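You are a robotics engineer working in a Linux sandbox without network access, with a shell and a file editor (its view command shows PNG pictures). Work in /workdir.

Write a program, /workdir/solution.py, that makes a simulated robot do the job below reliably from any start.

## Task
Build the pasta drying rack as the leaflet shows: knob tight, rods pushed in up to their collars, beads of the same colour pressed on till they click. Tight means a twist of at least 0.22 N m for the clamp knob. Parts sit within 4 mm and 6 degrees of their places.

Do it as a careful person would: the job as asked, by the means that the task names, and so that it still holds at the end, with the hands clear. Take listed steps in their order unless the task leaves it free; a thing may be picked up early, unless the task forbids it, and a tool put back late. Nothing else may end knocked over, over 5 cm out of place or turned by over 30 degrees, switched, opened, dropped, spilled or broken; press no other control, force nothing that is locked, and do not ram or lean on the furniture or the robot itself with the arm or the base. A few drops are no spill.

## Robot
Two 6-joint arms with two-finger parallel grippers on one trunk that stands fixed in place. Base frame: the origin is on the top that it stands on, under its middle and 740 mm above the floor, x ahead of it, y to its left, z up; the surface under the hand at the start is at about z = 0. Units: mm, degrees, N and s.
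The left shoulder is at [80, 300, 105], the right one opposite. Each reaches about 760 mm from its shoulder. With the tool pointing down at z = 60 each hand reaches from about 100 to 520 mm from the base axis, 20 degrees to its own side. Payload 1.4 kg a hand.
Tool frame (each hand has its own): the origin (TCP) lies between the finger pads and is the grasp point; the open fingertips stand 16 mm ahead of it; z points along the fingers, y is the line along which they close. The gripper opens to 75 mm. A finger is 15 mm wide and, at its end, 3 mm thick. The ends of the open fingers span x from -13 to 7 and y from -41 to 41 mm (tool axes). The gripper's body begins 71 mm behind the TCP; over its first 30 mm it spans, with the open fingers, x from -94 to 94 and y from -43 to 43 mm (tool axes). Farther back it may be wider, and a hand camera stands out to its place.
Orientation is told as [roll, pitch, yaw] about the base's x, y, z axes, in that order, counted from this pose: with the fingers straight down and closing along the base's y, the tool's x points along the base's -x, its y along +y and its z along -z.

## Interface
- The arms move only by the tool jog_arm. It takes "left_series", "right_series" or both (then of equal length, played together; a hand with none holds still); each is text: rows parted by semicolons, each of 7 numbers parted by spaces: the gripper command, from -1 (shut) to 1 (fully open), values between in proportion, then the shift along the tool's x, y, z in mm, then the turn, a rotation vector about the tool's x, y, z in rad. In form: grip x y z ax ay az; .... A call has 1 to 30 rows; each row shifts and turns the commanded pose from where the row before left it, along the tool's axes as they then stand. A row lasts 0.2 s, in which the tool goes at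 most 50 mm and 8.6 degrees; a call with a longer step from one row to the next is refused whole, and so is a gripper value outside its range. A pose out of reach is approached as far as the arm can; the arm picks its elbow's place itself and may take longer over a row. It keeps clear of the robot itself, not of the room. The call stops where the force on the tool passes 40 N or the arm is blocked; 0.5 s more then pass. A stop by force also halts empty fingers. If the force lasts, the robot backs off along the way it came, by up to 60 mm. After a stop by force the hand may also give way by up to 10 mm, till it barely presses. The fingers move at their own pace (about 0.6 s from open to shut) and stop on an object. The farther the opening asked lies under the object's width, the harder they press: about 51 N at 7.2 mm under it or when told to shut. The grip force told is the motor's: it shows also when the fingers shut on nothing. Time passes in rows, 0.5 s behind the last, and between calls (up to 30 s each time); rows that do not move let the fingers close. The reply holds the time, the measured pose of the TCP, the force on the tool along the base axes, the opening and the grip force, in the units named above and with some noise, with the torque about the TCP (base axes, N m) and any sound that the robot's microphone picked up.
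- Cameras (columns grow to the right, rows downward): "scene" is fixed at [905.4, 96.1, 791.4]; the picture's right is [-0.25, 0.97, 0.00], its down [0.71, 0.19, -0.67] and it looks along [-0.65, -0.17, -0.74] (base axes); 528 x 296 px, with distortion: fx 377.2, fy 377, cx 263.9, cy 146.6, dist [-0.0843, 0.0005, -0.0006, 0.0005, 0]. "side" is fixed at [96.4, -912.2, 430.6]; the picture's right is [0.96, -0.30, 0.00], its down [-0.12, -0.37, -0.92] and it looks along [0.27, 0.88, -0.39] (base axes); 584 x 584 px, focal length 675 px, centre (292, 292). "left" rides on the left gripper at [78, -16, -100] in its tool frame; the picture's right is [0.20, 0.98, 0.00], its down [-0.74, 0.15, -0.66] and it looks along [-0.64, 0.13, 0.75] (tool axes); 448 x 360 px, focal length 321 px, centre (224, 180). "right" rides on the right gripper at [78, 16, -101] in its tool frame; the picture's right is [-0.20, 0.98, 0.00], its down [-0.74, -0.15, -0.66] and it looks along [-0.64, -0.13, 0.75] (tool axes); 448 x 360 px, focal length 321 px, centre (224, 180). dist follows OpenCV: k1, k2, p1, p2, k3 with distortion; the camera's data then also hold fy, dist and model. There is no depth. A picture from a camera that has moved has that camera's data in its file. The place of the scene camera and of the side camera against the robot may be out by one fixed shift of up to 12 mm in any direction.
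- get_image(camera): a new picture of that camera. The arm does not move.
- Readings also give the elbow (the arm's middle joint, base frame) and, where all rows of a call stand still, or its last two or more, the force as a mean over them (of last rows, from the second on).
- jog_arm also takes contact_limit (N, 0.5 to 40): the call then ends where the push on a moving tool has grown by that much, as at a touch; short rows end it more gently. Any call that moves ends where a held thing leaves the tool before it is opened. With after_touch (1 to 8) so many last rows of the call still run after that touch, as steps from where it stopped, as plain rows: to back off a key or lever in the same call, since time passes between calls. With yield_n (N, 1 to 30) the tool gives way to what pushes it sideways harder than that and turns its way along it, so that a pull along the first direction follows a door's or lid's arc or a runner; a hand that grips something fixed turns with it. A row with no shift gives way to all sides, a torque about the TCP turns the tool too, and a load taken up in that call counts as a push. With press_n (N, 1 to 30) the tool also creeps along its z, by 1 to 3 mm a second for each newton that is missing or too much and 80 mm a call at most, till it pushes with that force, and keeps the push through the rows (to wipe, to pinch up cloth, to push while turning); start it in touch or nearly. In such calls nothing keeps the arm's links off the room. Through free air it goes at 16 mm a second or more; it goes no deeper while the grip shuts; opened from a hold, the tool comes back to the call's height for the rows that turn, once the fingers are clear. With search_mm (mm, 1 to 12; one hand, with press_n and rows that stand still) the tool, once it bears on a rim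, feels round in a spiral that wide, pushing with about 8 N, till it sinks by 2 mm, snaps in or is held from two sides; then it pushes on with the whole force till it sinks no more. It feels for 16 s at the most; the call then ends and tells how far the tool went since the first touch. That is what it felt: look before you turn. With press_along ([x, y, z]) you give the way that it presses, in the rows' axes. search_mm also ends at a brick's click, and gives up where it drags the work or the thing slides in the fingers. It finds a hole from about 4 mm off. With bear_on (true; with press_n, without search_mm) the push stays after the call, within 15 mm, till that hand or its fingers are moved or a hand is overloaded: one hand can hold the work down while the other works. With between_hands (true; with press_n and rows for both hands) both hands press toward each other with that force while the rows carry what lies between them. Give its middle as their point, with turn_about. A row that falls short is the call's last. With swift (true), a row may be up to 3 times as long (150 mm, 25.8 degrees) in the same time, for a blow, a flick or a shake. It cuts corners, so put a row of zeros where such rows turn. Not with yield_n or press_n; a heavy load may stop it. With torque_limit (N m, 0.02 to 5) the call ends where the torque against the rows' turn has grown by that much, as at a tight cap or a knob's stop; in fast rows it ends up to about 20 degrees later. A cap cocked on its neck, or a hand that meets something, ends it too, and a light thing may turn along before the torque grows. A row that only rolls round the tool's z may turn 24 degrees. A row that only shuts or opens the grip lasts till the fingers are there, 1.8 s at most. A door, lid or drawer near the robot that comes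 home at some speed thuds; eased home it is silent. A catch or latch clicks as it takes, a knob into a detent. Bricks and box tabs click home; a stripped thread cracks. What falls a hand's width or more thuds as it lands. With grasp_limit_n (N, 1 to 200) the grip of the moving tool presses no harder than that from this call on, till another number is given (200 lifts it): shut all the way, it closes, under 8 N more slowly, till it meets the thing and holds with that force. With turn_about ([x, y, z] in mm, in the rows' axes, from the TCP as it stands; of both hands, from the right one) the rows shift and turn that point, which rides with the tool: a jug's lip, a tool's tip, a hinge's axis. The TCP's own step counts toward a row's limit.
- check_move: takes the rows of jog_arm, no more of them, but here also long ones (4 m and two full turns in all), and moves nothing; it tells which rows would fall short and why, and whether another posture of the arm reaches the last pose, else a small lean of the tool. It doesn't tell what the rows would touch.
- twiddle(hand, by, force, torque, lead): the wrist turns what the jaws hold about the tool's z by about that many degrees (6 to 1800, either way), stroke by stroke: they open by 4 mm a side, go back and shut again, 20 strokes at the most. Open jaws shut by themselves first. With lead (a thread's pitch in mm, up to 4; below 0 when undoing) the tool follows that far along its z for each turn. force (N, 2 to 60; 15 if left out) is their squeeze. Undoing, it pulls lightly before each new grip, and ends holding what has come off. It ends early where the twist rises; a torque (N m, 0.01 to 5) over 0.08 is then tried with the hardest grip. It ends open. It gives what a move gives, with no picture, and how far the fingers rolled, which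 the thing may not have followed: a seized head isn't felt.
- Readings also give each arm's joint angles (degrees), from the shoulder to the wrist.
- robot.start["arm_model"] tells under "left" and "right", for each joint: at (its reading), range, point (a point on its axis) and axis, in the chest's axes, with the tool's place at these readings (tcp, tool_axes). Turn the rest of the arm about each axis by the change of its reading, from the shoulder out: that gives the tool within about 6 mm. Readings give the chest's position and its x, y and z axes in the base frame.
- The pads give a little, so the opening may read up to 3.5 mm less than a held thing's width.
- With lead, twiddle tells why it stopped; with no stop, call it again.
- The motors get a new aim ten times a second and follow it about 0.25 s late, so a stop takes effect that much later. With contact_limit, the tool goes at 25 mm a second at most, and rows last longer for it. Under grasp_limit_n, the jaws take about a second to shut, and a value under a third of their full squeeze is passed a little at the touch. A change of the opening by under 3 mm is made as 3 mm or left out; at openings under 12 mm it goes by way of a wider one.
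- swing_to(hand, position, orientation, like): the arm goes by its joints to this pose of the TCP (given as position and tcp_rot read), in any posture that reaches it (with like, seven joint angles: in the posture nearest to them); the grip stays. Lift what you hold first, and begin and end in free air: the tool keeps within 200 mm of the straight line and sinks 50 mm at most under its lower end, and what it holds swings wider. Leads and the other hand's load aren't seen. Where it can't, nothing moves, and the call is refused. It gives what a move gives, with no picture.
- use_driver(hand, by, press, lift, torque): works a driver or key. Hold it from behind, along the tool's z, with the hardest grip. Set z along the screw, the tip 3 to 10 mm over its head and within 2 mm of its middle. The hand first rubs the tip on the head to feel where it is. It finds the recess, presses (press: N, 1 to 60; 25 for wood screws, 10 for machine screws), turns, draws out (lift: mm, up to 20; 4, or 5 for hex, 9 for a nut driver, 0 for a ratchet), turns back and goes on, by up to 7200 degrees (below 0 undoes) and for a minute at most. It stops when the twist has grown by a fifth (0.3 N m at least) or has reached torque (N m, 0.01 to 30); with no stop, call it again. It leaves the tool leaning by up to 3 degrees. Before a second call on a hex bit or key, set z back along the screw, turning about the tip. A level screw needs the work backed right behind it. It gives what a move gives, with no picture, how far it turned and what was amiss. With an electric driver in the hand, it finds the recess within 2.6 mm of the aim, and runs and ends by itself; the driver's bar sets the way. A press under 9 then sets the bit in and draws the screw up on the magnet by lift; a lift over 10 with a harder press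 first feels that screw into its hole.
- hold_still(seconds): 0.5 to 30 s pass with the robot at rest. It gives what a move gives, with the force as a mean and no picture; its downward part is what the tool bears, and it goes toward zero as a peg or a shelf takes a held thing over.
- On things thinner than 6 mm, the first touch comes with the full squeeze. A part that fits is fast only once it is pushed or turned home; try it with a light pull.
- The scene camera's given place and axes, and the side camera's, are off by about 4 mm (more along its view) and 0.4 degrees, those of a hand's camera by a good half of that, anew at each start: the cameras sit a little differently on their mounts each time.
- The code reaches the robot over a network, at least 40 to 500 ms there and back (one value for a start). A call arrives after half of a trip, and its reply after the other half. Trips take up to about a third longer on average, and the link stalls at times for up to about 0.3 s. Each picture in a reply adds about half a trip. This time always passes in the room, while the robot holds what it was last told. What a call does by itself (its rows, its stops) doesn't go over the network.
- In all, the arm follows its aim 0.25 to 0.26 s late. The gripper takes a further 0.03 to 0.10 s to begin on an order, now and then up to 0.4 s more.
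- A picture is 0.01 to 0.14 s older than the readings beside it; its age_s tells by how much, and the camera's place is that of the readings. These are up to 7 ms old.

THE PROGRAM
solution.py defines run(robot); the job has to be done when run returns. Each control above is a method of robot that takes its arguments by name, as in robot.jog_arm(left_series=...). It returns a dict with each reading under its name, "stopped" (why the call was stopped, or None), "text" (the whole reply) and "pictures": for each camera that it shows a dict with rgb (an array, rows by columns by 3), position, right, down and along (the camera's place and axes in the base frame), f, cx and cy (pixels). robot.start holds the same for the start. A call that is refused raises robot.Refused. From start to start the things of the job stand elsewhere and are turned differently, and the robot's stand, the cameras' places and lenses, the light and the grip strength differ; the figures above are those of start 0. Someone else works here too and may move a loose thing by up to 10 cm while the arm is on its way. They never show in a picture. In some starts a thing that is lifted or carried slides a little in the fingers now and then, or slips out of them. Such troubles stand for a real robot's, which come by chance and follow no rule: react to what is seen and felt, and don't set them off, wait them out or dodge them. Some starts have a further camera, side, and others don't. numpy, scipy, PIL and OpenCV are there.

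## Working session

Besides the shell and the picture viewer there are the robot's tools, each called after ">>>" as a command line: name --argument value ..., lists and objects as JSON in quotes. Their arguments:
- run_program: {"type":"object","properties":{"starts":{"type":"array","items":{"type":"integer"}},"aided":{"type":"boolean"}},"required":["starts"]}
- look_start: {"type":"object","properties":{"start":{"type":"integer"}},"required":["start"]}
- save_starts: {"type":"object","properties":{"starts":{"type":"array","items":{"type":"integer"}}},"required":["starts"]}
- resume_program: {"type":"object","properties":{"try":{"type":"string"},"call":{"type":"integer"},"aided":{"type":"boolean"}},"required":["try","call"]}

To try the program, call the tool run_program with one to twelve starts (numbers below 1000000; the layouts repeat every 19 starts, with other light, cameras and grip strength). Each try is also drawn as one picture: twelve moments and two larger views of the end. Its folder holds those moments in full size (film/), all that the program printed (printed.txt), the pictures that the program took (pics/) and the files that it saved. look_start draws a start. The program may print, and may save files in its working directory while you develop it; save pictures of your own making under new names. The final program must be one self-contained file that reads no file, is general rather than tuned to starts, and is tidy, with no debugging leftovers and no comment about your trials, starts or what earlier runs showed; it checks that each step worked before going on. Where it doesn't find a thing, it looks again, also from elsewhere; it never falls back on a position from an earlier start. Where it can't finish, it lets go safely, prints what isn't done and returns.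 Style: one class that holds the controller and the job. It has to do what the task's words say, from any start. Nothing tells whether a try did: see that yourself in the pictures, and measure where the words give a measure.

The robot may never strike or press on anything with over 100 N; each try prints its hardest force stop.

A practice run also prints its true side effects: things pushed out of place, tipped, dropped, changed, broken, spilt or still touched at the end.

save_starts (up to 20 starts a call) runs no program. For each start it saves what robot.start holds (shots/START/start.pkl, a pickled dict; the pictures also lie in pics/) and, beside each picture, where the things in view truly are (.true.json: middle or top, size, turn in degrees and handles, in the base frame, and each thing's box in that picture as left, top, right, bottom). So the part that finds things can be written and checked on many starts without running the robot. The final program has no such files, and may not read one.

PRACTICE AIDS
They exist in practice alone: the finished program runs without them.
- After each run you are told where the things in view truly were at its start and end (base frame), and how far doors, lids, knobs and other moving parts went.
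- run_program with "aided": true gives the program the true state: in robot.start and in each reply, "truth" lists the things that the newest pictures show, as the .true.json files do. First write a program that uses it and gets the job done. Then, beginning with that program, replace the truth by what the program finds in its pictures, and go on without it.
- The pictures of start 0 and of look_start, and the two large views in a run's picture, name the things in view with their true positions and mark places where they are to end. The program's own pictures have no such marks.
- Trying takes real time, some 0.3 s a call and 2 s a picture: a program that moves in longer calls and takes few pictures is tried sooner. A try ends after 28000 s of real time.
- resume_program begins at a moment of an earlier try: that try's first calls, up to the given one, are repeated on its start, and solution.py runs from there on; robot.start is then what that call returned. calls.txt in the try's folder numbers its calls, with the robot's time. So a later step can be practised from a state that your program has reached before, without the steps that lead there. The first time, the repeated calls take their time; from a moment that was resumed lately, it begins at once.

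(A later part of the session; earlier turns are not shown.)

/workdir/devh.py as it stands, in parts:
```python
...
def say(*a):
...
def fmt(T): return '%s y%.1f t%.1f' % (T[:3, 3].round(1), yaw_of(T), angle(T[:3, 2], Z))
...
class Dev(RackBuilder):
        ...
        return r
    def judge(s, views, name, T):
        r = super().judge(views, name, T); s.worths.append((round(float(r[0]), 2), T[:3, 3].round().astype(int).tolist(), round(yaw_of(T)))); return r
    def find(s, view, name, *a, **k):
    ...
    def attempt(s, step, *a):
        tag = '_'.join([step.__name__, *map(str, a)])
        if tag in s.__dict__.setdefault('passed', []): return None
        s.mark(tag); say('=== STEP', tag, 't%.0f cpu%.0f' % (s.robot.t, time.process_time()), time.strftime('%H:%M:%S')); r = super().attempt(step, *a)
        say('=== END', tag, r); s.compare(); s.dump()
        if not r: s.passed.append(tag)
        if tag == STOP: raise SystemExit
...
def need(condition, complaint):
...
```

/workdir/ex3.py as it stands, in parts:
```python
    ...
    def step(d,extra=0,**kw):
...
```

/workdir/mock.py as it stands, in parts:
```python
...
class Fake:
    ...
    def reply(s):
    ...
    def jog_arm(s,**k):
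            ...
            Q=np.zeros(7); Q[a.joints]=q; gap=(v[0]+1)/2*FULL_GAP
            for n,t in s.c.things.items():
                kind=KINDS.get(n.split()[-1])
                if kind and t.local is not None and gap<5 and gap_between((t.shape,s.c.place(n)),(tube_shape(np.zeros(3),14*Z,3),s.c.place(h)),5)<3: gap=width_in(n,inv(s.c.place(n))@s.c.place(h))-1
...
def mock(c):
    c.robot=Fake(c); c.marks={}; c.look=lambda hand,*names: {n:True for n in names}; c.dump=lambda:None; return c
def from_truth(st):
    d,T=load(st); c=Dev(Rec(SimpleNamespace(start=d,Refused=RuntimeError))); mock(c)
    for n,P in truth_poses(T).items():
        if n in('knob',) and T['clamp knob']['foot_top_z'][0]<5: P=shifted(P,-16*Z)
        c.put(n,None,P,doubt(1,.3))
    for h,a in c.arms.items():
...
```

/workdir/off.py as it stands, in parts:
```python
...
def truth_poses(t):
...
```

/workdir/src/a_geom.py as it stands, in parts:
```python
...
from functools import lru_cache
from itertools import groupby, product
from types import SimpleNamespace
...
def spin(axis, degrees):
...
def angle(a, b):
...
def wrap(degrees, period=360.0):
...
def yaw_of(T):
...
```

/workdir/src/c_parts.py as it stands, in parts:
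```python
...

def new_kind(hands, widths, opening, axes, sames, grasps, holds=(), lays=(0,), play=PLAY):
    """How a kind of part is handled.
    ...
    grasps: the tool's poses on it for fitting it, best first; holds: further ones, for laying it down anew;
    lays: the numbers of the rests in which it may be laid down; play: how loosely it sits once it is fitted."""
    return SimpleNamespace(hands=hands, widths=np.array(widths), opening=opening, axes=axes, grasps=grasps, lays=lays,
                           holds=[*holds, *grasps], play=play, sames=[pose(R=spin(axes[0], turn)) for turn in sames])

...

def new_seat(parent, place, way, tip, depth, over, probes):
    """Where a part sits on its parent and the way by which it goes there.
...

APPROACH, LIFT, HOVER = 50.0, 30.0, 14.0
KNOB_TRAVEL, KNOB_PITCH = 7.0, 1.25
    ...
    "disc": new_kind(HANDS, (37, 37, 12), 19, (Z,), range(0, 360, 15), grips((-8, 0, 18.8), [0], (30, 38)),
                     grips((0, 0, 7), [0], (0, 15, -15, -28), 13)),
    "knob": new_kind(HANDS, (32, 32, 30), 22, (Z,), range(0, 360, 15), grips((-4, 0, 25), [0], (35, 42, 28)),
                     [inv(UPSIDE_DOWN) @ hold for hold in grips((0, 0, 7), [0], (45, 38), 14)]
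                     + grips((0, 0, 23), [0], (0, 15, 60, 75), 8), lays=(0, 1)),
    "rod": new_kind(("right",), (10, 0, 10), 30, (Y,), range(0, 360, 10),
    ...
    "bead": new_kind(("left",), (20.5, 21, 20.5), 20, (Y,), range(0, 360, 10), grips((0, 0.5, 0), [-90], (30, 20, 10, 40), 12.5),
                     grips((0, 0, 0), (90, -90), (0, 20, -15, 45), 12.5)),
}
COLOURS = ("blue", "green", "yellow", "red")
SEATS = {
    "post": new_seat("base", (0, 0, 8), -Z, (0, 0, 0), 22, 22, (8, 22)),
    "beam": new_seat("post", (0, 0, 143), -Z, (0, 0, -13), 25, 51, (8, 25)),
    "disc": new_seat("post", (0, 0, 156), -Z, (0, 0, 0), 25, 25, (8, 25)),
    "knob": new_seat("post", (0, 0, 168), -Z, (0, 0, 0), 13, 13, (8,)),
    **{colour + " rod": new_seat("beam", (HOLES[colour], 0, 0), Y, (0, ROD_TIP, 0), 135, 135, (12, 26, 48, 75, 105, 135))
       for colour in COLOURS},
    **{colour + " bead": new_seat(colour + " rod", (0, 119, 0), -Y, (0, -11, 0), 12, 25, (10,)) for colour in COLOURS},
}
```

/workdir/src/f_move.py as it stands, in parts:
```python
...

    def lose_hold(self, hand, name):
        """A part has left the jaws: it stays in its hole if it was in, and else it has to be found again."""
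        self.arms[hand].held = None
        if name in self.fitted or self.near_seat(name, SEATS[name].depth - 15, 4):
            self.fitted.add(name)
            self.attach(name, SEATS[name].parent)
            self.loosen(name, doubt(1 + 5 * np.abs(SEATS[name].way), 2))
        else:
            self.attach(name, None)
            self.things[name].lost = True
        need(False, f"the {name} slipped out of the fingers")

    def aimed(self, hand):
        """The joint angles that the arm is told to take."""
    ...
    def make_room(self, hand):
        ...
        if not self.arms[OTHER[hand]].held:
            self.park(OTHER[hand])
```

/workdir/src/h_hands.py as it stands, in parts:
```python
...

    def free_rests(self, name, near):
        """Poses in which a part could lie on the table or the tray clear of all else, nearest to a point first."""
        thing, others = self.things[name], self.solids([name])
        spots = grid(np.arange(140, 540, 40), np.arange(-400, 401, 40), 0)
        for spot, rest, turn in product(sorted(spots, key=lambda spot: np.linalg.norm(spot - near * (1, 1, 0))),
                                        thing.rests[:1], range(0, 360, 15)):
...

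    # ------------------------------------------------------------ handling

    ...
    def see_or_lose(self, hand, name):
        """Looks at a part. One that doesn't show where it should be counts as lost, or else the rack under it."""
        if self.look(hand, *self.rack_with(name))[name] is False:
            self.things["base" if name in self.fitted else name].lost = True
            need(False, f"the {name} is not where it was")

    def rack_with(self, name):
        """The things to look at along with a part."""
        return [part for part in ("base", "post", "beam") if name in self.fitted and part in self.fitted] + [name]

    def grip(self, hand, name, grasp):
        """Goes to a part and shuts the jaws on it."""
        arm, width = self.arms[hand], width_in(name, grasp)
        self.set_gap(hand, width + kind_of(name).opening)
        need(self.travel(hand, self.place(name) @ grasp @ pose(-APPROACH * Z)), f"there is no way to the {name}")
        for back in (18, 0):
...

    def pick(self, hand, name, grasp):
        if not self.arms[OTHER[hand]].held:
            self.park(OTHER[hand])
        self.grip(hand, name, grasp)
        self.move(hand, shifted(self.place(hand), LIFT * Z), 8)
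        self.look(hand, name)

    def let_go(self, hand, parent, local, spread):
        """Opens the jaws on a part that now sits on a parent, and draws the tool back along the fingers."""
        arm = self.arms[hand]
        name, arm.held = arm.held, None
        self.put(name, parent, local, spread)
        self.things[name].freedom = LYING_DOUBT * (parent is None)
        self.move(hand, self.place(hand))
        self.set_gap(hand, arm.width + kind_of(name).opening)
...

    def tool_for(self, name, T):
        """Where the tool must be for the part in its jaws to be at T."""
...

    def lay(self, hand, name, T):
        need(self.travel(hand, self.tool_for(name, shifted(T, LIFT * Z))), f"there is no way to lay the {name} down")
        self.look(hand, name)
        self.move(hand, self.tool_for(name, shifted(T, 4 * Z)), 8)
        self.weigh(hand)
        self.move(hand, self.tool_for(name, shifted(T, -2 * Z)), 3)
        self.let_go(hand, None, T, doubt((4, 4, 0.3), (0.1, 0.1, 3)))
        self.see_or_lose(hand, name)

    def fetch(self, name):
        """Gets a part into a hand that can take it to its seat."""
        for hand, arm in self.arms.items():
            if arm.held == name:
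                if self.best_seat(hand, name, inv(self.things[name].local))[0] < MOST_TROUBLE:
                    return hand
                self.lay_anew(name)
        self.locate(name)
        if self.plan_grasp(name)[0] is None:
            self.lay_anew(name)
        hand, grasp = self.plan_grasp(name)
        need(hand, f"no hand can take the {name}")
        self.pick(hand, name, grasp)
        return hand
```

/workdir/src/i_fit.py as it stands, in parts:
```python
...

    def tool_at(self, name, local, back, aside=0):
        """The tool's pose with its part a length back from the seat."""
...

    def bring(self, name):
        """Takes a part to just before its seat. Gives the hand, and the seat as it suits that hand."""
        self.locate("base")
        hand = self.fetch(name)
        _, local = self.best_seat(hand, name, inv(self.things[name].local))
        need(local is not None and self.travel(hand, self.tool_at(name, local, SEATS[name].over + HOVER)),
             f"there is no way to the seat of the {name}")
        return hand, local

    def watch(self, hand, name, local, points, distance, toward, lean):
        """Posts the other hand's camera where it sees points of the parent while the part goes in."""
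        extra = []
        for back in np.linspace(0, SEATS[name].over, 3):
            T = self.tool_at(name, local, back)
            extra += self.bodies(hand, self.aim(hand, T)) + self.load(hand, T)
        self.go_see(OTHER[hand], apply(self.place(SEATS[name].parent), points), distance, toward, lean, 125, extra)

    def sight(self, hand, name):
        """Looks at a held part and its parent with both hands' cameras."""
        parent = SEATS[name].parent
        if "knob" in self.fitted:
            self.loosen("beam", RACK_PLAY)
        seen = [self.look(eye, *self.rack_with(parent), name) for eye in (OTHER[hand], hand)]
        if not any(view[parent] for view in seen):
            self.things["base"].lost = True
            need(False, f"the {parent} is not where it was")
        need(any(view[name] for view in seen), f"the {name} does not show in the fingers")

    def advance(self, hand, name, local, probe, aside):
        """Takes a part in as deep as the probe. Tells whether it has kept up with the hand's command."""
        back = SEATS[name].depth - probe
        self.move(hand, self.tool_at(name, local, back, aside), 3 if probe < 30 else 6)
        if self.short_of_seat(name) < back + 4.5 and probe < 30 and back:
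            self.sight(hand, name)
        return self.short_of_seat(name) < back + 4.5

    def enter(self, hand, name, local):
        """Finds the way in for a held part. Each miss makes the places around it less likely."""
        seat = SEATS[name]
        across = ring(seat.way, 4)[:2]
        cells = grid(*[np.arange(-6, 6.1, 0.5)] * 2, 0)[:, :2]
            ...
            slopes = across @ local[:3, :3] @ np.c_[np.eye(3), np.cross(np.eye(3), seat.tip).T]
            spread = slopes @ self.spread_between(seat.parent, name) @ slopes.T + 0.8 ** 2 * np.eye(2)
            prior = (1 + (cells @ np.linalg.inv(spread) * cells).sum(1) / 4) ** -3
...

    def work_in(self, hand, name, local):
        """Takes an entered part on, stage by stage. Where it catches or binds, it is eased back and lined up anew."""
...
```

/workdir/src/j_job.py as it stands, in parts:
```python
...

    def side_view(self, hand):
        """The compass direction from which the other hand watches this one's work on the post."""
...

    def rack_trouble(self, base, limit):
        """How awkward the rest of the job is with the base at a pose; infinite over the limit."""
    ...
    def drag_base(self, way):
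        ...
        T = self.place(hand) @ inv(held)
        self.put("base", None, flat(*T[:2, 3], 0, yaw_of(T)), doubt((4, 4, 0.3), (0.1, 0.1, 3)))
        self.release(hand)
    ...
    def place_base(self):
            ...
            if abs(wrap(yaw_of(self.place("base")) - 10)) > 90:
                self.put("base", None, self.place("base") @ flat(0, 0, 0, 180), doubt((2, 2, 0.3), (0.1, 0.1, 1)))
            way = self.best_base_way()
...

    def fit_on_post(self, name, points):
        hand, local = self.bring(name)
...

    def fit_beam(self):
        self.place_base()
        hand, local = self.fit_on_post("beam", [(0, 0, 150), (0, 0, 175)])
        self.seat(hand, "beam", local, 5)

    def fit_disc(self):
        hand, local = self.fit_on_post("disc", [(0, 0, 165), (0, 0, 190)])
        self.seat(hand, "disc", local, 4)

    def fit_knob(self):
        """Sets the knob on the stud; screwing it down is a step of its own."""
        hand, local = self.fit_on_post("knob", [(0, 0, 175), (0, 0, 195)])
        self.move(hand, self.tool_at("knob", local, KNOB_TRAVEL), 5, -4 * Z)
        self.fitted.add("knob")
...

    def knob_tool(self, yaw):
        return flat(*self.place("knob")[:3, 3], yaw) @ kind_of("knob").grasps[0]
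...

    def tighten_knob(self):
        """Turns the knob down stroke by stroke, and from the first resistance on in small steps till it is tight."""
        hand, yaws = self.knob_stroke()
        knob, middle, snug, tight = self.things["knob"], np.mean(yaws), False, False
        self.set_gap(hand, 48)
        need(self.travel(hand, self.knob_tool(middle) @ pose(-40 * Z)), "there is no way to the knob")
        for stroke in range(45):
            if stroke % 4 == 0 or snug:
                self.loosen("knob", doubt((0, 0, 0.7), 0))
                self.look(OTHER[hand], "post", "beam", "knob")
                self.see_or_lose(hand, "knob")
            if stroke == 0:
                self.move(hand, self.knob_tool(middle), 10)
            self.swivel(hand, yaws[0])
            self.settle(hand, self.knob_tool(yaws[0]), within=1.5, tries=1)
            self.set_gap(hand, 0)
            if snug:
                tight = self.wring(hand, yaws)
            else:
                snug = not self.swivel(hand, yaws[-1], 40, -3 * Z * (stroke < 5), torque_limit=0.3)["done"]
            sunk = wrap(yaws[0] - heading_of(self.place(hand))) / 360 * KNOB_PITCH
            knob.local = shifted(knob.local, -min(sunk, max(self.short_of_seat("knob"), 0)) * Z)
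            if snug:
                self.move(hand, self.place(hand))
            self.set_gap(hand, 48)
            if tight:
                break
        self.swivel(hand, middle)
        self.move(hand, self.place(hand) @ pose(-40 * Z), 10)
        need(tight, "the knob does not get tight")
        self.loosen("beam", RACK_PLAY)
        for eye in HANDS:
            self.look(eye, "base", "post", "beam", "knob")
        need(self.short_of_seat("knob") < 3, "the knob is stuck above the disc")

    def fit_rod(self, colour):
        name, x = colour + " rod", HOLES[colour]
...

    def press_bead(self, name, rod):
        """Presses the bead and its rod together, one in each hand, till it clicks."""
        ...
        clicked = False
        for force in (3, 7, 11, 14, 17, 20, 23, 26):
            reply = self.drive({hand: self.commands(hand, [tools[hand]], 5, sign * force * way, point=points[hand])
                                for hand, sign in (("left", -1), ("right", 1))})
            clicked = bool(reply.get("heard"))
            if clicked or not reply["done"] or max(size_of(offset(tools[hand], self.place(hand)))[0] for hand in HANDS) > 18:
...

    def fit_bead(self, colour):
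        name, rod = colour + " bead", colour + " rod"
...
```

```bash
cd /workdir && python3 - <<'E'
def sub(f, a, b):
    s=open('src/'+f).read(); assert s.count(a)==1,(f,a,s.count(a))
    open('src/'+f,'w').write(s.replace(a,b))
def cut(f, a, b, new):
    s=open('src/'+f).read(); i=s.index(a); j=s.index(b,i) if b else len(s)
    open('src/'+f,'w').write(s[:i]+new+s[j:])
cut('c_parts.py','def new_seat(','APPROACH,','''def new_seat(parent, place, way, tip, depth, over, stays, probes, force, watch=None):
    """Where a part sits on its parent and the way by which it goes there.

    Its tip meets the parent a depth before the seat. It is clear of the parent farther off than over, and it stays
    by itself nearer than stays. It goes in by stages, as deep as the probes tell, and home with a force.
    watch: the points of the parent to keep in sight meanwhile, and the camera's distance, direction and lean."""
    return SimpleNamespace(parent=parent, local=pose(place), way=way, tip=np.array(tip), depth=depth, over=over,
                           stays=stays, probes=probes, force=force, watch=watch)


''')
cut('c_parts.py','SEATS = {',None,'''SEATS = {
    "post": new_seat("base", (0, 0, 8), -Z, (0, 0, 0), 22, 22, 15, (8, 22), 4, (grid(0, 0, (30, 55)), 230, 70, 15)),
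    "beam": new_seat("post", (0, 0, 143), -Z, (0, 0, -13), 25, 51, 40, (8, 25), 5, (grid(0, 0, (150, 175)), 230, 70, 35)),
    "disc": new_seat("post", (0, 0, 156), -Z, (0, 0, 0), 25, 25, 19, (8, 25), 4, (grid(0, 0, (165, 190)), 230, 70, 35)),
    "knob": new_seat("post", (0, 0, 168), -Z, (0, 0, 0), 13, 13, 9, (8,), 4, (grid(0, 0, (175, 195)), 230, 70, 35)),
    **{colour + " rod": new_seat("beam", (x, 0, 0), Y, (0, ROD_TIP, 0), 135, 135, 100, (12, 26, 48, 75, 105, 135), 1,
                                 (grid(x, (-55, -90), 0), 290, 40, 32)) for colour, x in HOLES.items()},
    **{colour + " bead": new_seat(colour + " rod", (0, 119, 0), -Y, (0, -11, 0), 12, 25, -9, (10,), 26) for colour in HOLES},
}
''')
cut('f_move.py','    def lose_hold(','    def aimed(','''    def lose_hold(self, hand, name):
        """A part has left the jaws: it stays in its hole if it was far enough in, and else it has to be found again."""
        seat, self.arms[hand].held = SEATS[name], None
        if name in self.fitted or self.near_seat(name, seat.stays, 4):
            self.leave_in(name, 0 if seat.way[2] else self.short_of_seat(name))
        else:
            self.attach(name, None)
            self.things[name].lost = True
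        need(False, f"the {name} slipped out of the fingers")

''')
# ---- hands
cut('h_hands.py','    def free_rests(','    # ------------------------------------------------------------ handling','''    def free_rests(self, name):
        """Poses in which a part could lie on the table or the tray clear of all else, the nearest ones first."""
        shape, others, near = self.things[name].shape, self.solids([name]), self.place(name)[:3, 3] * (1, 1, 0)
        spots = sorted(grid(np.arange(140, 540, 35), np.arange(-400, 401, 35), 0), key=lambda spot: np.linalg.norm(spot - near))
        for spot, rest in product(spots, [rests_of(name)[i] for i in kind_of(name).lays]):
            for turn in range(0, 360, 15) if len(rest.turns) + len(rest.twins) > 1 else [0]:
                T = flat(*spot, turn) @ rest.T
                corners = apply(T, grid(*np.array([shape.low, shape.high]).T))
                levels = {level for corner in corners for level in self.ground(corner)}
                if levels in ({0}, {TRAY_TOP}):
                    T = shifted(T, levels.pop() * Z)
                    if all(gap_between((shape, shifted(T, 25 * Z)), body, 18) >= 18
                           and (body[0].paint == PAINTS.index("tray") or gap_between((shape, T), body, 18) >= 18)
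                           for body in others):
                        yield T

    def lay_anew(self, name, gives):
        """Lays a part down so that it can then be taken by one of the given pairs of a hand and a grasp."""
        if name in self.holdings():
            takes = [(self.holdings()[name], inv(self.things[name].local))]
        else:
            choices = [(*self.best_reach(hand, name, self.place(name), grasp, MOST_TROUBLE / 2), hand)
                       for hand, grasp in product(HANDS, kind_of(name).holds)]
            takes = [(hand, grasp) for _, grasp, hand in sorted(choices, key=lambda choice: choice[0]) if grasp is not None]
        need(gives and takes, f"no hand can move the {name}")
        for limit in (9, MOST_TROUBLE / 2):
            for T in self.free_rests(name):
                for hand, grasp in takes[:5]:
                    _, laid = self.best_reach(hand, name, T, grasp, limit)
                    if laid is not None:
                        if any(self.best_reach(other, name, T, give, limit)[1] is not None for other, give in gives):
                            if name not in self.holdings():
                                self.pick(hand, name, grasp)
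                            return self.lay(hand, name, T @ laid @ inv(grasp))
                        break
        need(False, f"there is no room to turn the {name} round")

''')
sub('h_hands.py','''        arm, width = self.arms[hand], width_in(name, grasp)
''','''        arm, width = self.arms[hand], width_in(name, grasp)
        self.make_room(hand)
''')
cut('h_hands.py','    def pick(','    def tool_for(','''    def pick(self, hand, name, grasp):
        self.grip(hand, name, grasp)
        self.move(hand, shifted(self.place(hand), LIFT * Z), 8)
        self.look(hand)

    def let_go(self, hand, opening):
        """Ends any push, opens the jaws so much wider and draws the tool back along the fingers."""
        arm = self.arms[hand]
        arm.held = None
        self.move(hand, self.place(hand))
        self.set_gap(hand, arm.gap + opening)
        self.move(hand, self.place(hand) @ pose(-45 * Z), 10)

''')
cut('h_hands.py','    def lay(self',None,'''    def lay(self, hand, name, T):
        self.make_room(hand)
        need(self.travel(hand, self.tool_for(name, shifted(T, LIFT * Z))), f"there is no way to lay the {name} down")
        self.look(hand)
        self.move(hand, self.tool_for(name, shifted(T, 4 * Z)), 8)
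        self.weigh(hand)
        self.move(hand, self.tool_for(name, shifted(T, -2 * Z)), 3)
        self.put_lying(name, T, 4, 3)
        self.let_go(hand, kind_of(name).opening)
        self.see_or_lose(hand, name)

    def fetch(self, name):
        """Gets a part into a hand that can take it to its seat; where no hand can, it is laid down anew first."""
        kind, hand = kind_of(name), self.holdings().get(name)
        if hand and self.best_seat(hand, name, inv(self.things[name].local))[0] < MOST_TROUBLE:
            return hand
        self.locate(name)
        if hand or self.plan_grasp(name)[0] is None:
            self.lay_anew(name, [(other, grasp) for other, grasp in product(kind.hands, kind.grasps)
                                 if self.best_seat(other, name, grasp)[0] < MOST_TROUBLE / 2])
        hand, grasp = self.plan_grasp(name)
        need(hand, f"no hand can take the {name}")
        self.pick(hand, name, grasp)
        return hand
''')
sub('h_hands.py','''        return [part for part in ("base", "post", "beam") if name in self.fitted and part in self.fitted] + [name]
''','''        return [*filter(self.fitted.__contains__, ("post", "beam")), name] if name in self.fitted else [name]
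''')
# ---- fitting
sub('i_fit.py','''    def tool_at(''','''    def near_seat(self, name, short, aside):
        return self.short_of_seat(name) < short and np.linalg.norm(np.cross(self.off_seat(name), SEATS[name].way)) < aside

    def way_in(self, name):
        """The direction in which a part goes to its seat."""
        return self.place(SEATS[name].parent)[:3, :3] @ SEATS[name].way

    def leave_in(self, name, short=0.0):
        """Notes that a part sits on its parent, so far short of its seat."""
        seat = SEATS[name]
        self.fitted.add(name)
        self.put(name, seat.parent, shifted(seat.local, -short * seat.way), kind_of(name).play)
        self.things[name].freedom = np.zeros((6, 6))

    def renew_rack(self, but=None):
        """Finds the base if it is lost, and sets the estimate of the post and the beam back into their seats."""
        self.locate("base")
        self.loosen("base", doubt((1, 1, 0), (0, 0, 0.5)))
        for name in self.fitted & {"post", "beam"} - {but}:
            yaw = np.clip(yaw_of(self.things[name].local), -3, 3)
            self.put(name, SEATS[name].parent, SEATS[name].local @ flat(0, 0, 0, yaw), kind_of(name).play)

    def tool_at(''')
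cut('i_fit.py','    def bring(','    def sight(','''    def bring(self, name):
        """Takes a part to just before its seat. Gives the hand, and the seat as it suits that hand."""
        self.renew_rack()
        hand = self.fetch(name)
        self.make_room(hand)
        _, local = self.best_seat(hand, name, inv(self.things[name].local))
        need(local is not None and self.travel(hand, self.tool_at(name, local, SEATS[name].over + HOVER)),
             f"there is no way to the seat of the {name}")
        return hand, local

    def take_hold(self, name):
        """Takes hold of a part that is in its hole. Gives the hand and the seat."""
        kind, seat = kind_of(name), SEATS[name]
        choices = [(*self.best_reach(hand, name, self.place(name), grasp), hand, 0.7 * rank)
                   for (rank, grasp), hand in product(enumerate(kind.grasps), kind.hands)]
        _, grasp, hand, _ = min(choices, key=lambda choice: choice[0] + choice[3])
        need(grasp is not None, f"the {name} is out of reach")
        self.allow_for_play()
        self.grip(hand, name, grasp)
        self.expect(name, seat.parent, shifted(seat.local, -self.short_of_seat(name) * seat.way),
                    doubt(0.5 + 20 * np.abs(seat.way), 1 + 50 * np.abs(seat.way)))
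        return hand, seat.local

    def allow_for_play(self):
        """Work on the rods turns the beam in its play and rocks the rack."""
        if "knob" in self.fitted:
            self.loosen("beam", RACK_PLAY)

    def watch(self, hand, name, local):
        """Posts the other hand's camera where it sees the parent while the part goes in."""
        seat, extra = SEATS[name], []
        for back in np.linspace(0, seat.over, 3):
            T = self.tool_at(name, local, back)
            q = self.aim(hand, T)
            extra += self.load(hand, T) + ([] if q is None else self.bodies(hand, q))
        points, distance, toward, lean = seat.watch
        toward *= np.sign(self.arms[hand].foot[1])
        self.go_see(OTHER[hand], apply(self.place(seat.parent), points), distance, toward, lean, 125, extra)

''')
sub('i_fit.py','''        if "knob" in self.fitted:
            self.loosen("beam", RACK_PLAY)
        seen = [''','''        self.allow_for_play()
        seen = [''')
sub('i_fit.py','''+ 0.8 ** 2 * np.eye(2)''','''+ (0.8 + 0.12 * attempt) ** 2 * np.eye(2)''')
cut('i_fit.py','    def work_in(',None,'''    def rub(self, hand, name, force):
        """Presses a caught part on lightly and sweeps its tip to and fro, a little turned each time, so that it slips in."""
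        arm, way = self.arms[hand], self.way_in(name)
        tip, (first, second) = apply(self.things[name].local, SEATS[name].tip), ring(way, 4)[:2]
        leads = [flex(arm, arm.q, force * (way + 1.1 * np.sin(8 * turn) * (np.cos(turn) * first + np.sin(turn) * second)),
                      point=tip) for turn in np.r_[0, np.linspace(0, np.pi, 57)]]
        arm.push = leads[-1]
        self.drive({hand: [chain(arm, arm.q + arm.sag + lead)[0] for lead in leads]})

    def work_in(self, hand, name, local):
        """Takes an entered part on, stage by stage. Where it catches or binds, it is eased back and lined up anew."""
        seat = SEATS[name]
        for before, probe in zip(seat.probes, seat.probes[1:]):
            caught, attempt = probe < 30, 0
            while self.short_of_seat(name) > seat.depth - probe and not self.advance(hand, name, local, probe, 0):
                attempt += 1
                need(attempt < 8, f"the {name} is stuck in its hole")
                back = seat.depth - before + 2 if caught else self.short_of_seat(name) + 2
                aside = self.random.normal(size=2) @ ring(seat.way, 4)[:2] * 0.3 * (attempt - 1)
                self.move(hand, self.tool_at(name, local, back, aside), 4)
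                if attempt % 2 == 0 or not caught:
                    self.sight(hand, name)
                    self.move(hand, self.tool_at(name, local, back, aside), 4)
                if caught:
                    self.weigh(hand)
                    self.move(hand, self.tool_at(name, local, back - 3, aside), 3)
                    self.rub(hand, name, min(1 + 0.25 * attempt, 2))

    def insert(self, name):
        """Gets a part into its hole, as deep as it goes without a push. Gives the hand and the seat."""
        entered = name in self.fitted
        hand, local = self.take_hold(name) if entered else self.bring(name)
        self.watch(hand, name, local)
        if not entered:
            self.enter(hand, name, local)
        self.work_in(hand, name, local)
        return hand, local

    def push_home(self, hand, local):
        """Pushes the part in a hand home, checks that it is, and lets go."""
        name = self.arms[hand].held
        for more in (0, 1, 2):
            self.move(hand, self.tool_at(name, local, 0), 5, (SEATS[name].force + more) * self.way_in(name))
            self.sight(hand, name)
            if self.short_of_seat(name) < 2:
                break
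        need(self.short_of_seat(name) < 3, f"the {name} did not go home")
        self.release(hand)

    def release(self, hand, short=0.0):
        """Lets go of a part that sits so far short of its seat."""
        name = self.arms[hand].held
        self.leave_in(name, short)
        self.let_go(hand, kind_of(name).opening)

    def is_home(self, name):
        """Looks whether a fitted part sits in its seat."""
        self.renew_rack(name)
        self.allow_for_play()
        self.loosen(name, doubt(3 * np.abs(SEATS[name].way), 0))
        for hand in kind_of(name).hands:
            self.make_room(hand)
            if self.go_see(hand, apply(self.place(name), -20 * SEATS[name].way), 240, None, 20):
                if self.see_or_lose(hand, name):
                    return self.short_of_seat(name) < 2.5
        need(False, f"the {name} can't be seen in its seat")

    def fit(self, name):
        if name not in self.fitted or not self.is_home(name):
            self.push_home(*self.insert(name))

    def draw_off(self, hand, name):
        """Draws a part back from its seat in short steps, which keep the pull light. Tells whether it came."""
        stalls = 0
        while self.short_of_seat(name) < SEATS[name].over + HOVER - 5 and stalls < 3:
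            before = self.short_of_seat(name)
            self.move(hand, shifted(self.place(hand), -10 * self.way_in(name)), 5)
            stalls += self.short_of_seat(name) < before + 4
        return stalls < 3

    def recover(self):
        """After a failed attempt: ends any push, draws a loose part off its seat and takes the hands off the rack."""
        self.drive({hand: self.commands(hand, [self.place(hand)], 10) for hand in HANDS})
        for name, hand in self.holdings().items():
            seat = SEATS[name]
            if name not in self.fitted and self.near_seat(name, seat.over + 5, 25):
                if not seat.way[2] and self.near_seat(name, seat.stays, 6) or not self.draw_off(hand, name):
                    self.fitted.add(name)
        for hand, arm in self.arms.items():
            if arm.held in self.fitted:
                self.release(hand, max(self.short_of_seat(arm.held), 0))
            elif not arm.held and self.clearance(hand, arm.q, self.solids(), 8) < 8:
                self.let_go(hand, 18 * (arm.grip == -1))
''')
sub('h_hands.py','''        if self.look(hand, *self.rack_with(name))[name] is False:
            self.things["base" if name in self.fitted else name].lost = True
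            need(False, f"the {name} is not where it was")
''','''        seen = self.look(hand, *self.rack_with(name))[name]
        if seen is False:
            self.things["base" if name in self.fitted else name].lost = True
            need(False, f"the {name} is not where it was")
        return seen
''')
# ---- job
cut('j_job.py','    def side_view(','    def rack_trouble(','')
sub('j_job.py','''        self.park(OTHER[hand])
''','')
sub('j_job.py','''        self.put("base", None, flat(*T[:2, 3], 0, yaw_of(T)), doubt((4, 4, 0.3), (0.1, 0.1, 3)))''','''        self.put_lying("base", flat(*T[:2, 3], 0, yaw_of(T)), 4, 3)''')
sub('j_job.py','''                self.put("base", None, self.place("base") @ flat(0, 0, 0, 180), doubt((2, 2, 0.3), (0.1, 0.1, 1)))''','''                self.put_lying("base", self.place("base") @ flat(0, 0, 0, 180), 2, 1)''')
cut('j_job.py','    def fit_on_post(','    def knob_tool(','''    def fit_beam(self):
        if "beam" not in self.fitted and "beam" not in self.holdings():
            self.place_base()
        self.fit("beam")

    def start_knob(self):
        """Sets the knob on the stud."""
        if "knob" not in self.fitted:
            hand, local = self.insert("knob")
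            self.move(hand, self.tool_at("knob", local, KNOB_TRAVEL), 5, -SEATS["knob"].force * Z)
            self.release(hand, KNOB_TRAVEL)

''')
cut('j_job.py','    def tighten_knob(','    def press_bead(','''    def tighten_knob(self):
        """Turns the knob down stroke by stroke, and from the first resistance on in small steps till it is tight."""
        self.renew_rack()
        hand, yaws = self.knob_stroke()
        knob, middle, snug, tight = self.things["knob"], np.mean(yaws), False, False
        self.make_room(hand)
        self.set_gap(hand, 48)
        need(self.travel(hand, self.knob_tool(middle) @ pose(-40 * Z)), "there is no way to the knob")
        for stroke in range(45):
            if stroke % 4 == 0 or snug:
                self.loosen("knob", doubt((0, 0, 0.7), 0))
                self.see_or_lose(hand, "knob")
            self.weigh(hand)
            if stroke == 0:
                self.move(hand, self.knob_tool(middle), 10)
            self.swivel(hand, yaws[0])
            self.settle(hand, self.knob_tool(yaws[0]), within=1.5, tries=1)
            self.set_gap(hand, 0)
            need(abs(self.arms[hand].gap - kind_of("knob").widths[0]) < 3, "the jaws missed the knob")
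            if snug:
                tight = self.wring(hand, yaws)
            else:
                snug = not self.swivel(hand, yaws[-1], 40, -3 * Z * (stroke < 5), torque_limit=0.3)["done"]
            sunk = wrap(yaws[0] - heading_of(self.place(hand))) / 360 * KNOB_PITCH
            knob.local = shifted(knob.local, -min(sunk, max(self.short_of_seat("knob"), 0)) * Z)
            if snug or stroke < 5:
                self.move(hand, self.place(hand))
            self.set_gap(hand, 48)
            if tight:
                break
        self.swivel(hand, middle)
        self.move(hand, self.place(hand) @ pose(-40 * Z), 10)
        need(tight, "the knob does not get tight")
        need(self.is_home("knob"), "the knob is stuck above the disc")

''')
sub('j_job.py','''        for force in (3, 7, 11, 14, 17, 20, 23, 26):''','''        for force in (3, 7, *range(11, SEATS[name].force + 1, 3)):''')
sub('j_job.py','''            clicked = bool(reply.get("heard"))''','''            clicked = any(sound in str(reply.get("heard")) for sound in ("click", "snap"))''')
cut('j_job.py','    def fit_bead(',None,'''    def fit_bead(self, name):
        rod = SEATS[name].parent
        if name not in self.fitted:
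            hand, local = self.bring(name)
            steady = self.take_hold(rod)
            self.enter(hand, name, local)
            self.press_bead(name, rod)
            self.release(hand)
            self.push_home(*steady)

    def put_down(self):
        """Lets go of the rack and lays down whatever the hands still hold."""
        self.recover()
        for name in self.holdings():
            self.lay_anew(name, list(product(HANDS, kind_of(name).holds)))

    def attempt(self, step, *arguments):
        """Tries a step several times, looking from another side each time. Tells whether it has worked."""
        for count, self.swerve in enumerate((0, 0, 20, -20, 35, -35, 10, -10)):
            try:
                if count:
                    self.recover()
                step(*arguments)
                return True
            except (RuntimeError, self.robot.Refused) as error:
                print("Trouble:", error)
        return False

    def build(self):
        rods, beads = ([f"{colour} {kind}" for colour in COLOURS] for kind in ("rod", "bead"))
        steps = [("finding the parts", self.survey), ("post", self.fit, "post"), ("beam", self.fit_beam),
                 ("disc", self.fit, "disc"), ("knob", self.start_knob), ("tightening the knob", self.tighten_knob),
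                 *((rod, self.fit, rod) for rod in rods), *((bead, self.fit_bead, bead) for bead in beads),
                 *((f"last check of the {rod}", self.fit, rod) for rod in rods)]
        while steps and self.attempt(*steps[0][1:]):
            del steps[0]
        if steps:
            print("Not done:", ", ".join(step[0] for step in steps))
            self.attempt(self.put_down)
        for hand in HANDS:
            self.attempt(self.park, hand)
''')
# ---- harness
s=open('devh.py').read()
s=s.replace('''    def judge(s, views, name, T):
        r = super().judge(views, name, T); s.worths.append((round(float(r[0]), 2), T[:3, 3].round().astype(int).tolist(), round(yaw_of(T)))); return r''','''    def judge(s, views, name, T, give):
        r = super().judge(views, name, T, give); s.worths.append((round(float(r[0]), 2), T[:3, 3].round().astype(int).tolist(), round(yaw_of(T)), round(angle(T[:3, 2], Z)))); return r
    def advance(s, hand, name, local, probe, aside):
        a = s.off_seat(name); r = super().advance(hand, name, local, probe, aside); say('   ADV', name, probe, r, 'aside', np.round(aside + np.zeros(3), 1), 'from', a.round(1), 'to', s.off_seat(name).round(1)); return r
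    def rub(s, hand, name, force):
        a = s.off_seat(name); super().rub(hand, name, force); say('   RUB', name, force, 'from', a.round(1), 'to', s.off_seat(name).round(1))
    def lay_anew(s, name, gives):
        t = time.process_time(); say('   LAY ANEW', name); super().lay_anew(name, gives); say('   LAID', name, fmt(s.place(name)), 'cpu %.0f' % (time.process_time() - t))''')
s=s.replace('''        if tag in s.__dict__.setdefault('passed', []): return None
''','''        if step.__name__ == 'fit' and 'red bead' in s.fitted: tag = 'check_' + a[0]
        if tag in s.__dict__.setdefault('passed', []): return True
''').replace("if not r: s.passed.append(tag)","if r: s.passed.append(tag)")
open('devh.py','w').write(s)
s=open('mock.py').read()
s=s.replace('''        if n in('knob',) and T['clamp knob']['foot_top_z'][0]<5: P=shifted(P,-16*Z)
        c.put(n,None,P,doubt(1,.3))''','''        if n=='knob' and T['clamp knob']['foot_top_z'][0]<5: P=pose((*P[:2,3],0))@UPSIDE_DOWN
        if n=='disc' and T['clamp disc']['tilt']>20: P=LEAN(T)
        c.put_lying(n,P,1,.3)''')
s=s.replace("c.look=lambda hand,*names: {n:True for n in names};","c.look=lambda hand,*names: {n:True for n in names};")
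s=s.replace("def from_truth(st):","""def LEAN(T):
    d=T['clamp disc']; tr=truth_poses(T)['tray']; l=apply(inv(tr),d['centre']); k=np.abs(l[:2]).argmax(); out=tr[:3,k]*np.sign(l[k])
    return pose(d['centre'],spin(np.cross(Z,out),d['tilt']))@pose(-6*Z)
def from_truth(st):""")
open('mock.py','w').write(s)
E
./mk.sh dev; for s in 1 9 14 3; do timeout 500 python3 t34.py $s 2>&1 | tail -12; done
```

```text
2256 solution.py
--- 1 [310. -75.   0.] y-15.0 t0.0
1 calls 385 t 695 cpu 30 [310.1 -74.9   0. ] y-15.1 t0.0 12
--- 14 [ 371. -100.    0.] y-6.0 t0.0
Trouble: no hand can move the disc
Trouble: no hand can move the disc
Trouble: no hand can move the disc
Trouble: no hand can move the disc
Trouble: no hand can move the disc
Trouble: no hand can move the disc
Trouble: no hand can move the disc
Trouble: no hand can move the disc
Not done: disc, knob, tightening the knob, blue rod, green rod, yellow rod, red rod, blue bead, green bead, yellow bead, red bead, last check of the blue rod, last check of the green rod, last check of the yellow rod, last check of the red rod
14 calls 46 t 74 cpu 19 [ 371. -100.   -0.] y-6.0 t0.0 2
--- 3 [222.   3.   0.] y-1.0 t0.0
Trouble: the jaws missed the knob
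Trouble: the jaws missed the knob
Trouble: the jaws missed the knob
Trouble: the jaws missed the knob
Trouble: the jaws missed the knob
Trouble: the jaws missed the knob
Trouble: the jaws missed the knob
Trouble: the jaws missed the knob
Not done: tightening the knob, blue rod, green rod, yellow rod, red rod, blue bead, green bead, yellow bead, red bead, last check of the blue rod, last check of the green rod, last check of the yellow rod, last check of the red rod
3 calls 191 t 327 cpu 10 [247.8  10.9   0. ] y4.2 t0.0 4
```

```bash
cd /workdir && python3 - <<'E'
s=open('mock.py').read()
s=s.replace("for n,t in s.c.things.items():\n                kind=","for n,t in sorted(s.c.things.items(),key=lambda e:e[0]!='knob'):\n                kind=")
open('mock.py','w').write(s)
E
cat > t41.py <<'E'
from mock import *
c=from_truth(14); d,T=load(14); print(T['clamp disc']); print(fmt(c.place('tray')),fmt(c.place('disc')),c.place('disc')[:3,2])
for n in c.things:
    if c.known(n) and n!='disc' and c.things[n].shape.solids:
        g=gap_between((c.things['disc'].shape,c.place('disc')),(c.things[n].shape,c.place(n)),80)
        if g<80: print(n,round(g,1))
kind=KINDS['disc']
for hand in HANDS:
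  for gi,g in enumerate(kind.holds):
    out=[]
    for i,s in enumerate(kind.sames):
        Tt=c.place('disc')@s@g; st=strain(c.arms[hand],Tt)
        if st<12:
            q=c.aim(hand,Tt)
            ob=c.obstacles(hand,['disc',OTHER[hand]])
            out.append((i*15,round(st,1),round(heading_of(Tt)),round(angle(Tt[:3,2],-Z)),None if q is None else round(c.clearance(hand,q,ob,8,56,False),1)))
    if hand=='left': print(gi,[tuple(map(lambda v: v if v is None else float(v),o)) for o in out])
E
python3 t41.py; tail -3 v/mock9.txt | cut -c1-150
```

```text
{'name': 'clamp disc', 'centre': [501.0, 173.0, 18.0], 'size': [38.0, 36.0, 12.0], 'yaw': 12.0, 'tilt': 49, 'foot_top_z': [-3.0, 39.0], 'box': [31, 149, 77, 172]}
[372. 151.   0.] y-6.0 t0.0 [496.5 173.5  14.1] y3.1 t49.0 [ 0.75 -0.08  0.66]
tray -0.2
leaflet 33.8
post 20.4
knob 41.0
0 [(0.0, 1.6, 3.0, 49.0, None), (15.0, 4.6, 24.0, 49.0, None), (30.0, 7.2, 42.0, 49.0, None), (45.0, 9.4, 56.0, 49.0, None), (60.0, 11.1, 68.0, 49.0, None), (120.0, 11.5, 109.0, 49.0, None), (135.0, 10.3, 123.0, 49.0, None), (150.0, 8.9, 140.0, 49.0, None), (165.0, 7.3, 160.0, 49.0, None), (180.0, 6.3, -177.0, 49.0, None), (195.0, 7.9, -156.0, 49.0, None), (210.0, 9.4, -138.0, 49.0, None), (225.0, 10.6, -124.0, 49.0, None), (240.0, 11.5, -112.0, 49.0, None), (255.0, 11.8, -102.0, 49.0, None), (270.0, 11.5, -92.0, 49.0, None), (285.0, 10.7, -82.0, 49.0, None), (300.0, 9.1, -71.0, 49.0, None), (315.0, 7.1, -57.0, 49.0, None), (330.0, 4.5, -40.0, 49.0, None), (345.0, 1.5, -20.0, 49.0, None)]
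1 [(0.0, 1.5, 1.0, 34.0, None), (15.0, 4.4, 18.0, 35.0, None), (30.0, 7.0, 33.0, 38.0, None), (45.0, 9.1, 46.0, 41.0, None), (60.0, 10.7, 57.0, 45.0, None), (75.0, 11.7, 67.0, 48.0, None), (105.0, 11.9, 86.0, 56.0, None), (120.0, 11.1, 97.0, 59.0, None), (135.0, 9.9, 110.0, 61.0, None), (150.0, 8.5, 128.0, 63.0, None), (165.0, 7.1, 155.0, 64.0, None), (180.0, 6.2, -173.0, 64.0, None), (195.0, 7.6, -145.0, 63.0, None), (210.0, 9.0, -125.0, 62.0, None), (225.0, 10.2, -111.0, 59.0, None), (240.0, 11.1, -100.0, 56.0, None), (255.0, 11.4, -90.0, 53.0, None), (270.0, 11.2, -81.0, 49.0, None), (285.0, 10.3, -71.0, 45.0, None), (300.0, 8.8, -60.0, 42.0, None), (315.0, 6.8, -47.0, 38.0, None), (330.0, 4.3, -33.0, 36.0, None), (345.0, 1.4, -16.0, 34.0, None)]
2 [(0.0, 1.7, 7.0, 64.0, None), (15.0, 4.9, 35.0, 63.0, None), (30.0, 7.7, 55.0, 62.0, None), (45.0, 9.8, 69.0, 59.0, None), (60.0, 11.5, 80.0, 56.0, None), (120.0, 11.8, 120.0, 42.0, None), (135.0, 10.6, 133.0, 38.0, None), (150.0, 9.1, 147.0, 36.0, None), (165.0, 7.4, 164.0, 34.0, None), (180.0, 6.4, -179.0, 34.0, None), (195.0, 8.1, -162.0, 35.0, None), (210.0, 9.7, -147.0, 38.0, None), (225.0, 11.0, -134.0, 41.0, None), (240.0, 11.8, -123.0, 45.0, None), (270.0, 11.9, -104.0, 52.0, None), (285.0, 11.0, -94.0, 56.0, None), (300.0, 9.6, -83.0, 59.0, None), (315.0, 7.5, -70.0, 61.0, None), (330.0, 4.9, -52.0, 63.0, None), (345.0, 1.7, -25.0, 64.0, None)]
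3 [(0.0, 2.0, 17.0, 77.0, None), (15.0, 5.5, 53.0, 76.0, None), (30.0, 8.2, 72.0, 73.0, None), (45.0, 10.3, 83.0, 69.0, None), (60.0, 11.9, 92.0, 64.0, None), (135.0, 10.9, 139.0, 31.0, None), (150.0, 9.3, 152.0, 25.0, None), (165.0, 7.4, 166.0, 22.0, None), (180.0, 6.4, 180.0, 21.0, None), (195.0, 8.3, -167.0, 24.0, None), (210.0, 9.9, -154.0, 30.0, None), (225.0, 11.2, -142.0, 37.0, None), (285.0, 11.4, -106.0, 63.0, None), (300.0, 10.0, -97.0, 68.0, None), (315.0, 8.0, -86.0, 72.0, None), (330.0, 5.5, -70.0, 75.0, None), (345.0, 2.2, -38.0, 77.0, None)]
4 [(0.0, 1.5, -1.0, 19.0, None), (15.0, 4.2, 13.0, 23.0, None), (30.0, 6.7, 25.0, 29.0, None), (45.0, 8.8, 36.0, 36.0, None), (60.0, 10.4, 46.0, 44.0, None), (75.0, 11.4, 55.0, 51.0, None), (90.0, 11.7, 64.0, 58.0, None), (105.0, 11.4, 72.0, 64.0, None), (120.0, 10.6, 80.0, 70.0, None), (135.0, 9.3, 91.0, 74.0, None), (150.0, 7.8, 106.0, 77.0, None), (165.0, 6.5, 138.0, 79.0, None), (180.0, 5.8, -160.0, 79.0, None), (195.0, 6.8, -122.0, 78.0, None), (210.0, 8.3, -105.0, 75.0, None), (225.0, 9.7, -94.0, 71.0, None), (240.0, 10.6, -86.0, 66.0, None), (255.0, 11.0, -77.0, 59.0, None), (270.0, 10.8, -69.0, 53.0, None), (285.0, 10.0, -60.0, 45.0, None), (300.0, 8.5, -51.0, 38.0, None), (315.0, 6.5, -40.0, 31.0, None), (330.0, 4.1, -27.0, 24.0, None), (345.0, 1.5, -14.0, 20.0, None)]
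5 [(0.0, 1.4, -1.0, 12.0, None), (15.0, 4.1, 11.0, 18.0, None), (30.0, 6.6, 22.0, 27.0, None), (45.0, 8.7, 32.0, 36.0, None), (60.0, 10.2, 41.0, 45.0, None), (75.0, 11.1, 49.0, 54.0, None), (90.0, 11.4, 56.0, 62.0, None), (105.0, 11.1, 63.0, 69.0, None), (120.0, 10.2, 70.0, 76.0, None), (135.0, 8.8, 77.0, 81.0, None), (150.0, 7.1, 85.0, 85.0, None), (165.0, 5.4, 104.0, 87.0, None), (180.0, 4.7, -127.0, 87.0, None), (195.0, 6.1, -100.0, 85.0, None), (210.0, 7.8, -90.0, 82.0, None), (225.0, 9.3, -83.0, 77.0, None), (240.0, 10.3, -77.0, 71.0, None), (255.0, 10.8, -70.0, 64.0, None), (270.0, 10.6, -63.0, 56.0, None), (285.0, 9.8, -55.0, 47.0, None), (300.0, 8.3, -46.0, 38.0, None), (315.0, 6.4, -36.0, 29.0, None), (330.0, 4.0, -25.0, 20.0, None), (345.0, 1.5, -13.0, 13.0, None)]
#63 t115 l 1r  d[1.5 1.6 2. ] at[231.2  13.6 203.6] dq[0. 0. 0. 0. 0. 0.] F[0. 0. 0.] M[0, 0, 0.6] g52.0 
#63 t115 r 1r  d[-0.5  0.3 -0. ] at[ 205.5 -124.7  208.6] dq[0. 0. 0. 0. 0. 0.] F[0. 0. 0.] M[0, 0, 0.6] g50.5 
   LAY ANEW knob
```

```bash
cd /workdir && python3 - <<'E'
import cv2,json,numpy as np
ims=[]
for st,name in ((14,'clamp disc'),(9,'clamp knob')):
    im=cv2.imread(f'shots/{st}/pics/000_scene.png'); t=json.load(open(f'shots/{st}/pics/000_scene.true.json'))
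    t=t['things'] if isinstance(t,dict) else t
    e=[x for x in t if x['name']==name][0]; b=e['box'] if 'box' in e else [v for k,v in e.items() if 'box' in k][0]
    cx,cy=(b[0]+b[2])//2,(b[1]+b[3])//2; x0=int(max(cx-70,0)); y0=int(max(cy-60,0))
    ims.append(cv2.resize(im[y0:y0+100,x0:x0+130],(520,400),interpolation=cv2.INTER_CUBIC))
cv2.imwrite('v/a.png',np.hstack(ims))
E
```

```text
(no output)
```

View /workdir/v/a.png

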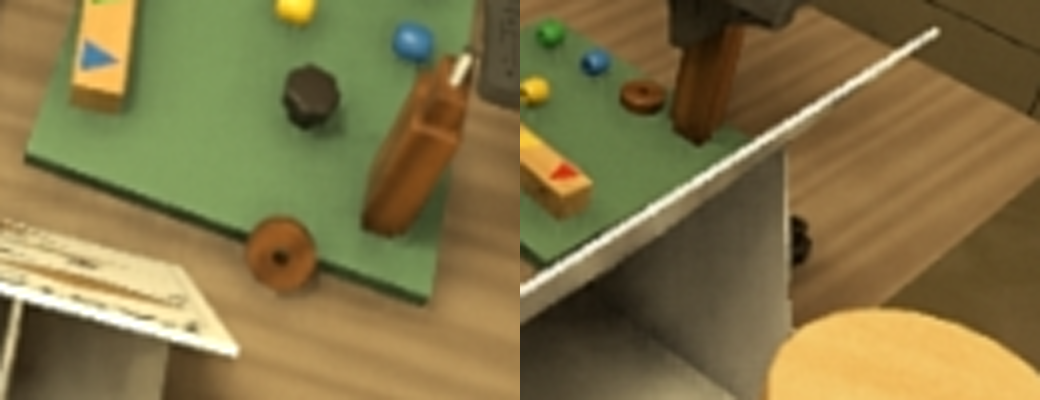

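```bash
cd /workdir && cat > ed.py <<'E'
def sub(f, a, b):
    s=open('/workdir/src/'+f).read(); assert s.count(a)==1,(f,a,s.count(a))
    open('/workdir/src/'+f,'w').write(s.replace(a,b))
def cut(f, a, b, new):
    s=open('/workdir/src/'+f).read(); i=s.index(a); j=s.index(b,i) if b else len(s)
    open('/workdir/src/'+f,'w').write(s[:i]+new+s[j:])
E
python3 - <<'E'
from ed import *
sub('a_geom.py','from itertools import groupby, product','from itertools import groupby, islice, product')
sub('c_parts.py','holds=(), lays=(0,), play=PLAY):','holds=(), lays=(0,), tilts=(0,), play=PLAY):')
sub('c_parts.py','''    lays: the numbers of the rests in which it may be laid down; play: how loosely it sits once it is fitted."""''','''    lays: the numbers of the rests in which it may be laid down; tilts: how far askew it may then be let go;
    play: how loosely it sits once it is fitted."""''')
sub('c_parts.py','''                           holds=[*holds, *grasps], play=play, sames=[pose(R=spin(axes[0], turn)) for turn in sames])''','''                           holds=[*holds, *grasps], tilts=tilts, play=play,
                           sames=[pose(R=spin(axes[0], turn)) for turn in sames])''')
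sub('c_parts.py','''grips((0, 0, 7), [0], (0, 15, -15, -28), 13)),''','''grips((0, 0, 6), [0], (0, 15, 50, 65, 80), 13), tilts=(0, 20, 35)),''')
sub('c_parts.py','''(0, 15, 60, 75), 8), lays=(0, 1)),''','''(0, 15, 60, 75), 8), lays=(0, 1), tilts=(0, 15, -20)),''')
sub('c_parts.py','''(0, 20, -15, 45), 12.5)),''','''(0, 20, -15, 45, 60), 12.5), tilts=(0, 20, -20)),''')
cut('h_hands.py','    def free_rests(','        for spot, rest in','''    def free_rests(self, name, near):
        """Poses in which a part could lie on the table or the tray clear of all else, nearest to a point first."""
        shape, others = self.things[name].shape, self.solids([name])
        spots = sorted(grid(np.arange(140, 540, 35), np.arange(-400, 401, 35), 0), key=lambda spot: np.linalg.norm(spot - near))
''')
cut('h_hands.py','    def lay_anew(','    # ------------------------------------------------------------ handling','''    def laying_pose(self, hand, name, grasp, rest, limit):
        """The pose in which a hand that holds a part so can let go of it for it to come to a rest, or None."""
        shape = self.things[name].shape
        for tilt in kind_of(name).tilts:
            askew = turned(grasp, spin(grasp[:3, 1], -tilt), shape.centre)
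            _, laid = self.best_reach(hand, name, shifted(rest, 0.2 * abs(tilt) * Z), askew, limit)
            if laid is not None:
                T = rest @ laid @ inv(grasp)
                return shifted(T, (apply(rest, shape.cloud)[:, 2].min() - apply(T, shape.cloud)[:, 2].min()) * Z)
        return None

    def lay_anew(self, name, gives):
        """Lays a part down so that it can then be taken by one of the given pairs of a hand and a grasp."""
        if name in self.holdings():
            takes = [(self.holdings()[name], inv(self.things[name].local))]
        else:
            choices = [(*self.best_reach(hand, name, self.place(name), grasp, MOST_TROUBLE / 2), hand)
                       for hand, grasp in product(HANDS, kind_of(name).holds)]
            takes = [(hand, grasp) for _, grasp, hand in sorted(choices, key=lambda choice: choice[0]) if grasp is not None]
        need(gives and takes, f"no hand can move the {name}")
        near = 300 * X + 0.7 * Y * np.mean([self.arms[hand].foot[1] for hand in {takes[0][0], *kind_of(name).hands[:1]}])
        for limit, count in ((8, 400), (MOST_TROUBLE / 2, 1500)):
            for rest in islice(self.free_rests(name, near), count):
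                if any(self.best_reach(other, name, rest, give, limit)[1] is not None for other, give in gives):
                    for hand, grasp in takes[:5]:
                        T = self.laying_pose(hand, name, grasp, rest, limit)
                        if T is not None:
                            if name not in self.holdings():
                                self.pick(hand, name, grasp)
                            return self.lay(hand, name, T, rest)
        need(False, f"there is no room to turn the {name} round")

''')
sub('h_hands.py','''    def lay(self, hand, name, T):
''','''    def lay(self, hand, name, T, rest):
        """Sets a part down at T and lets it come to its rest."""
''')
sub('h_hands.py','self.put_lying(name, T, 4, 3)','self.put_lying(name, rest, 4, 3)')
E
python3 - <<'E'
from off import *
g=grips((0,0,6),[0],[65],13)[0]; a=turned(g,spin(g[:3,1],-20),np.array([0,0,6.])); print(angle(a[:3,2],-Z), angle(g[:3,2],-Z))
E
```

```text
84.99999999999999 65.0
```

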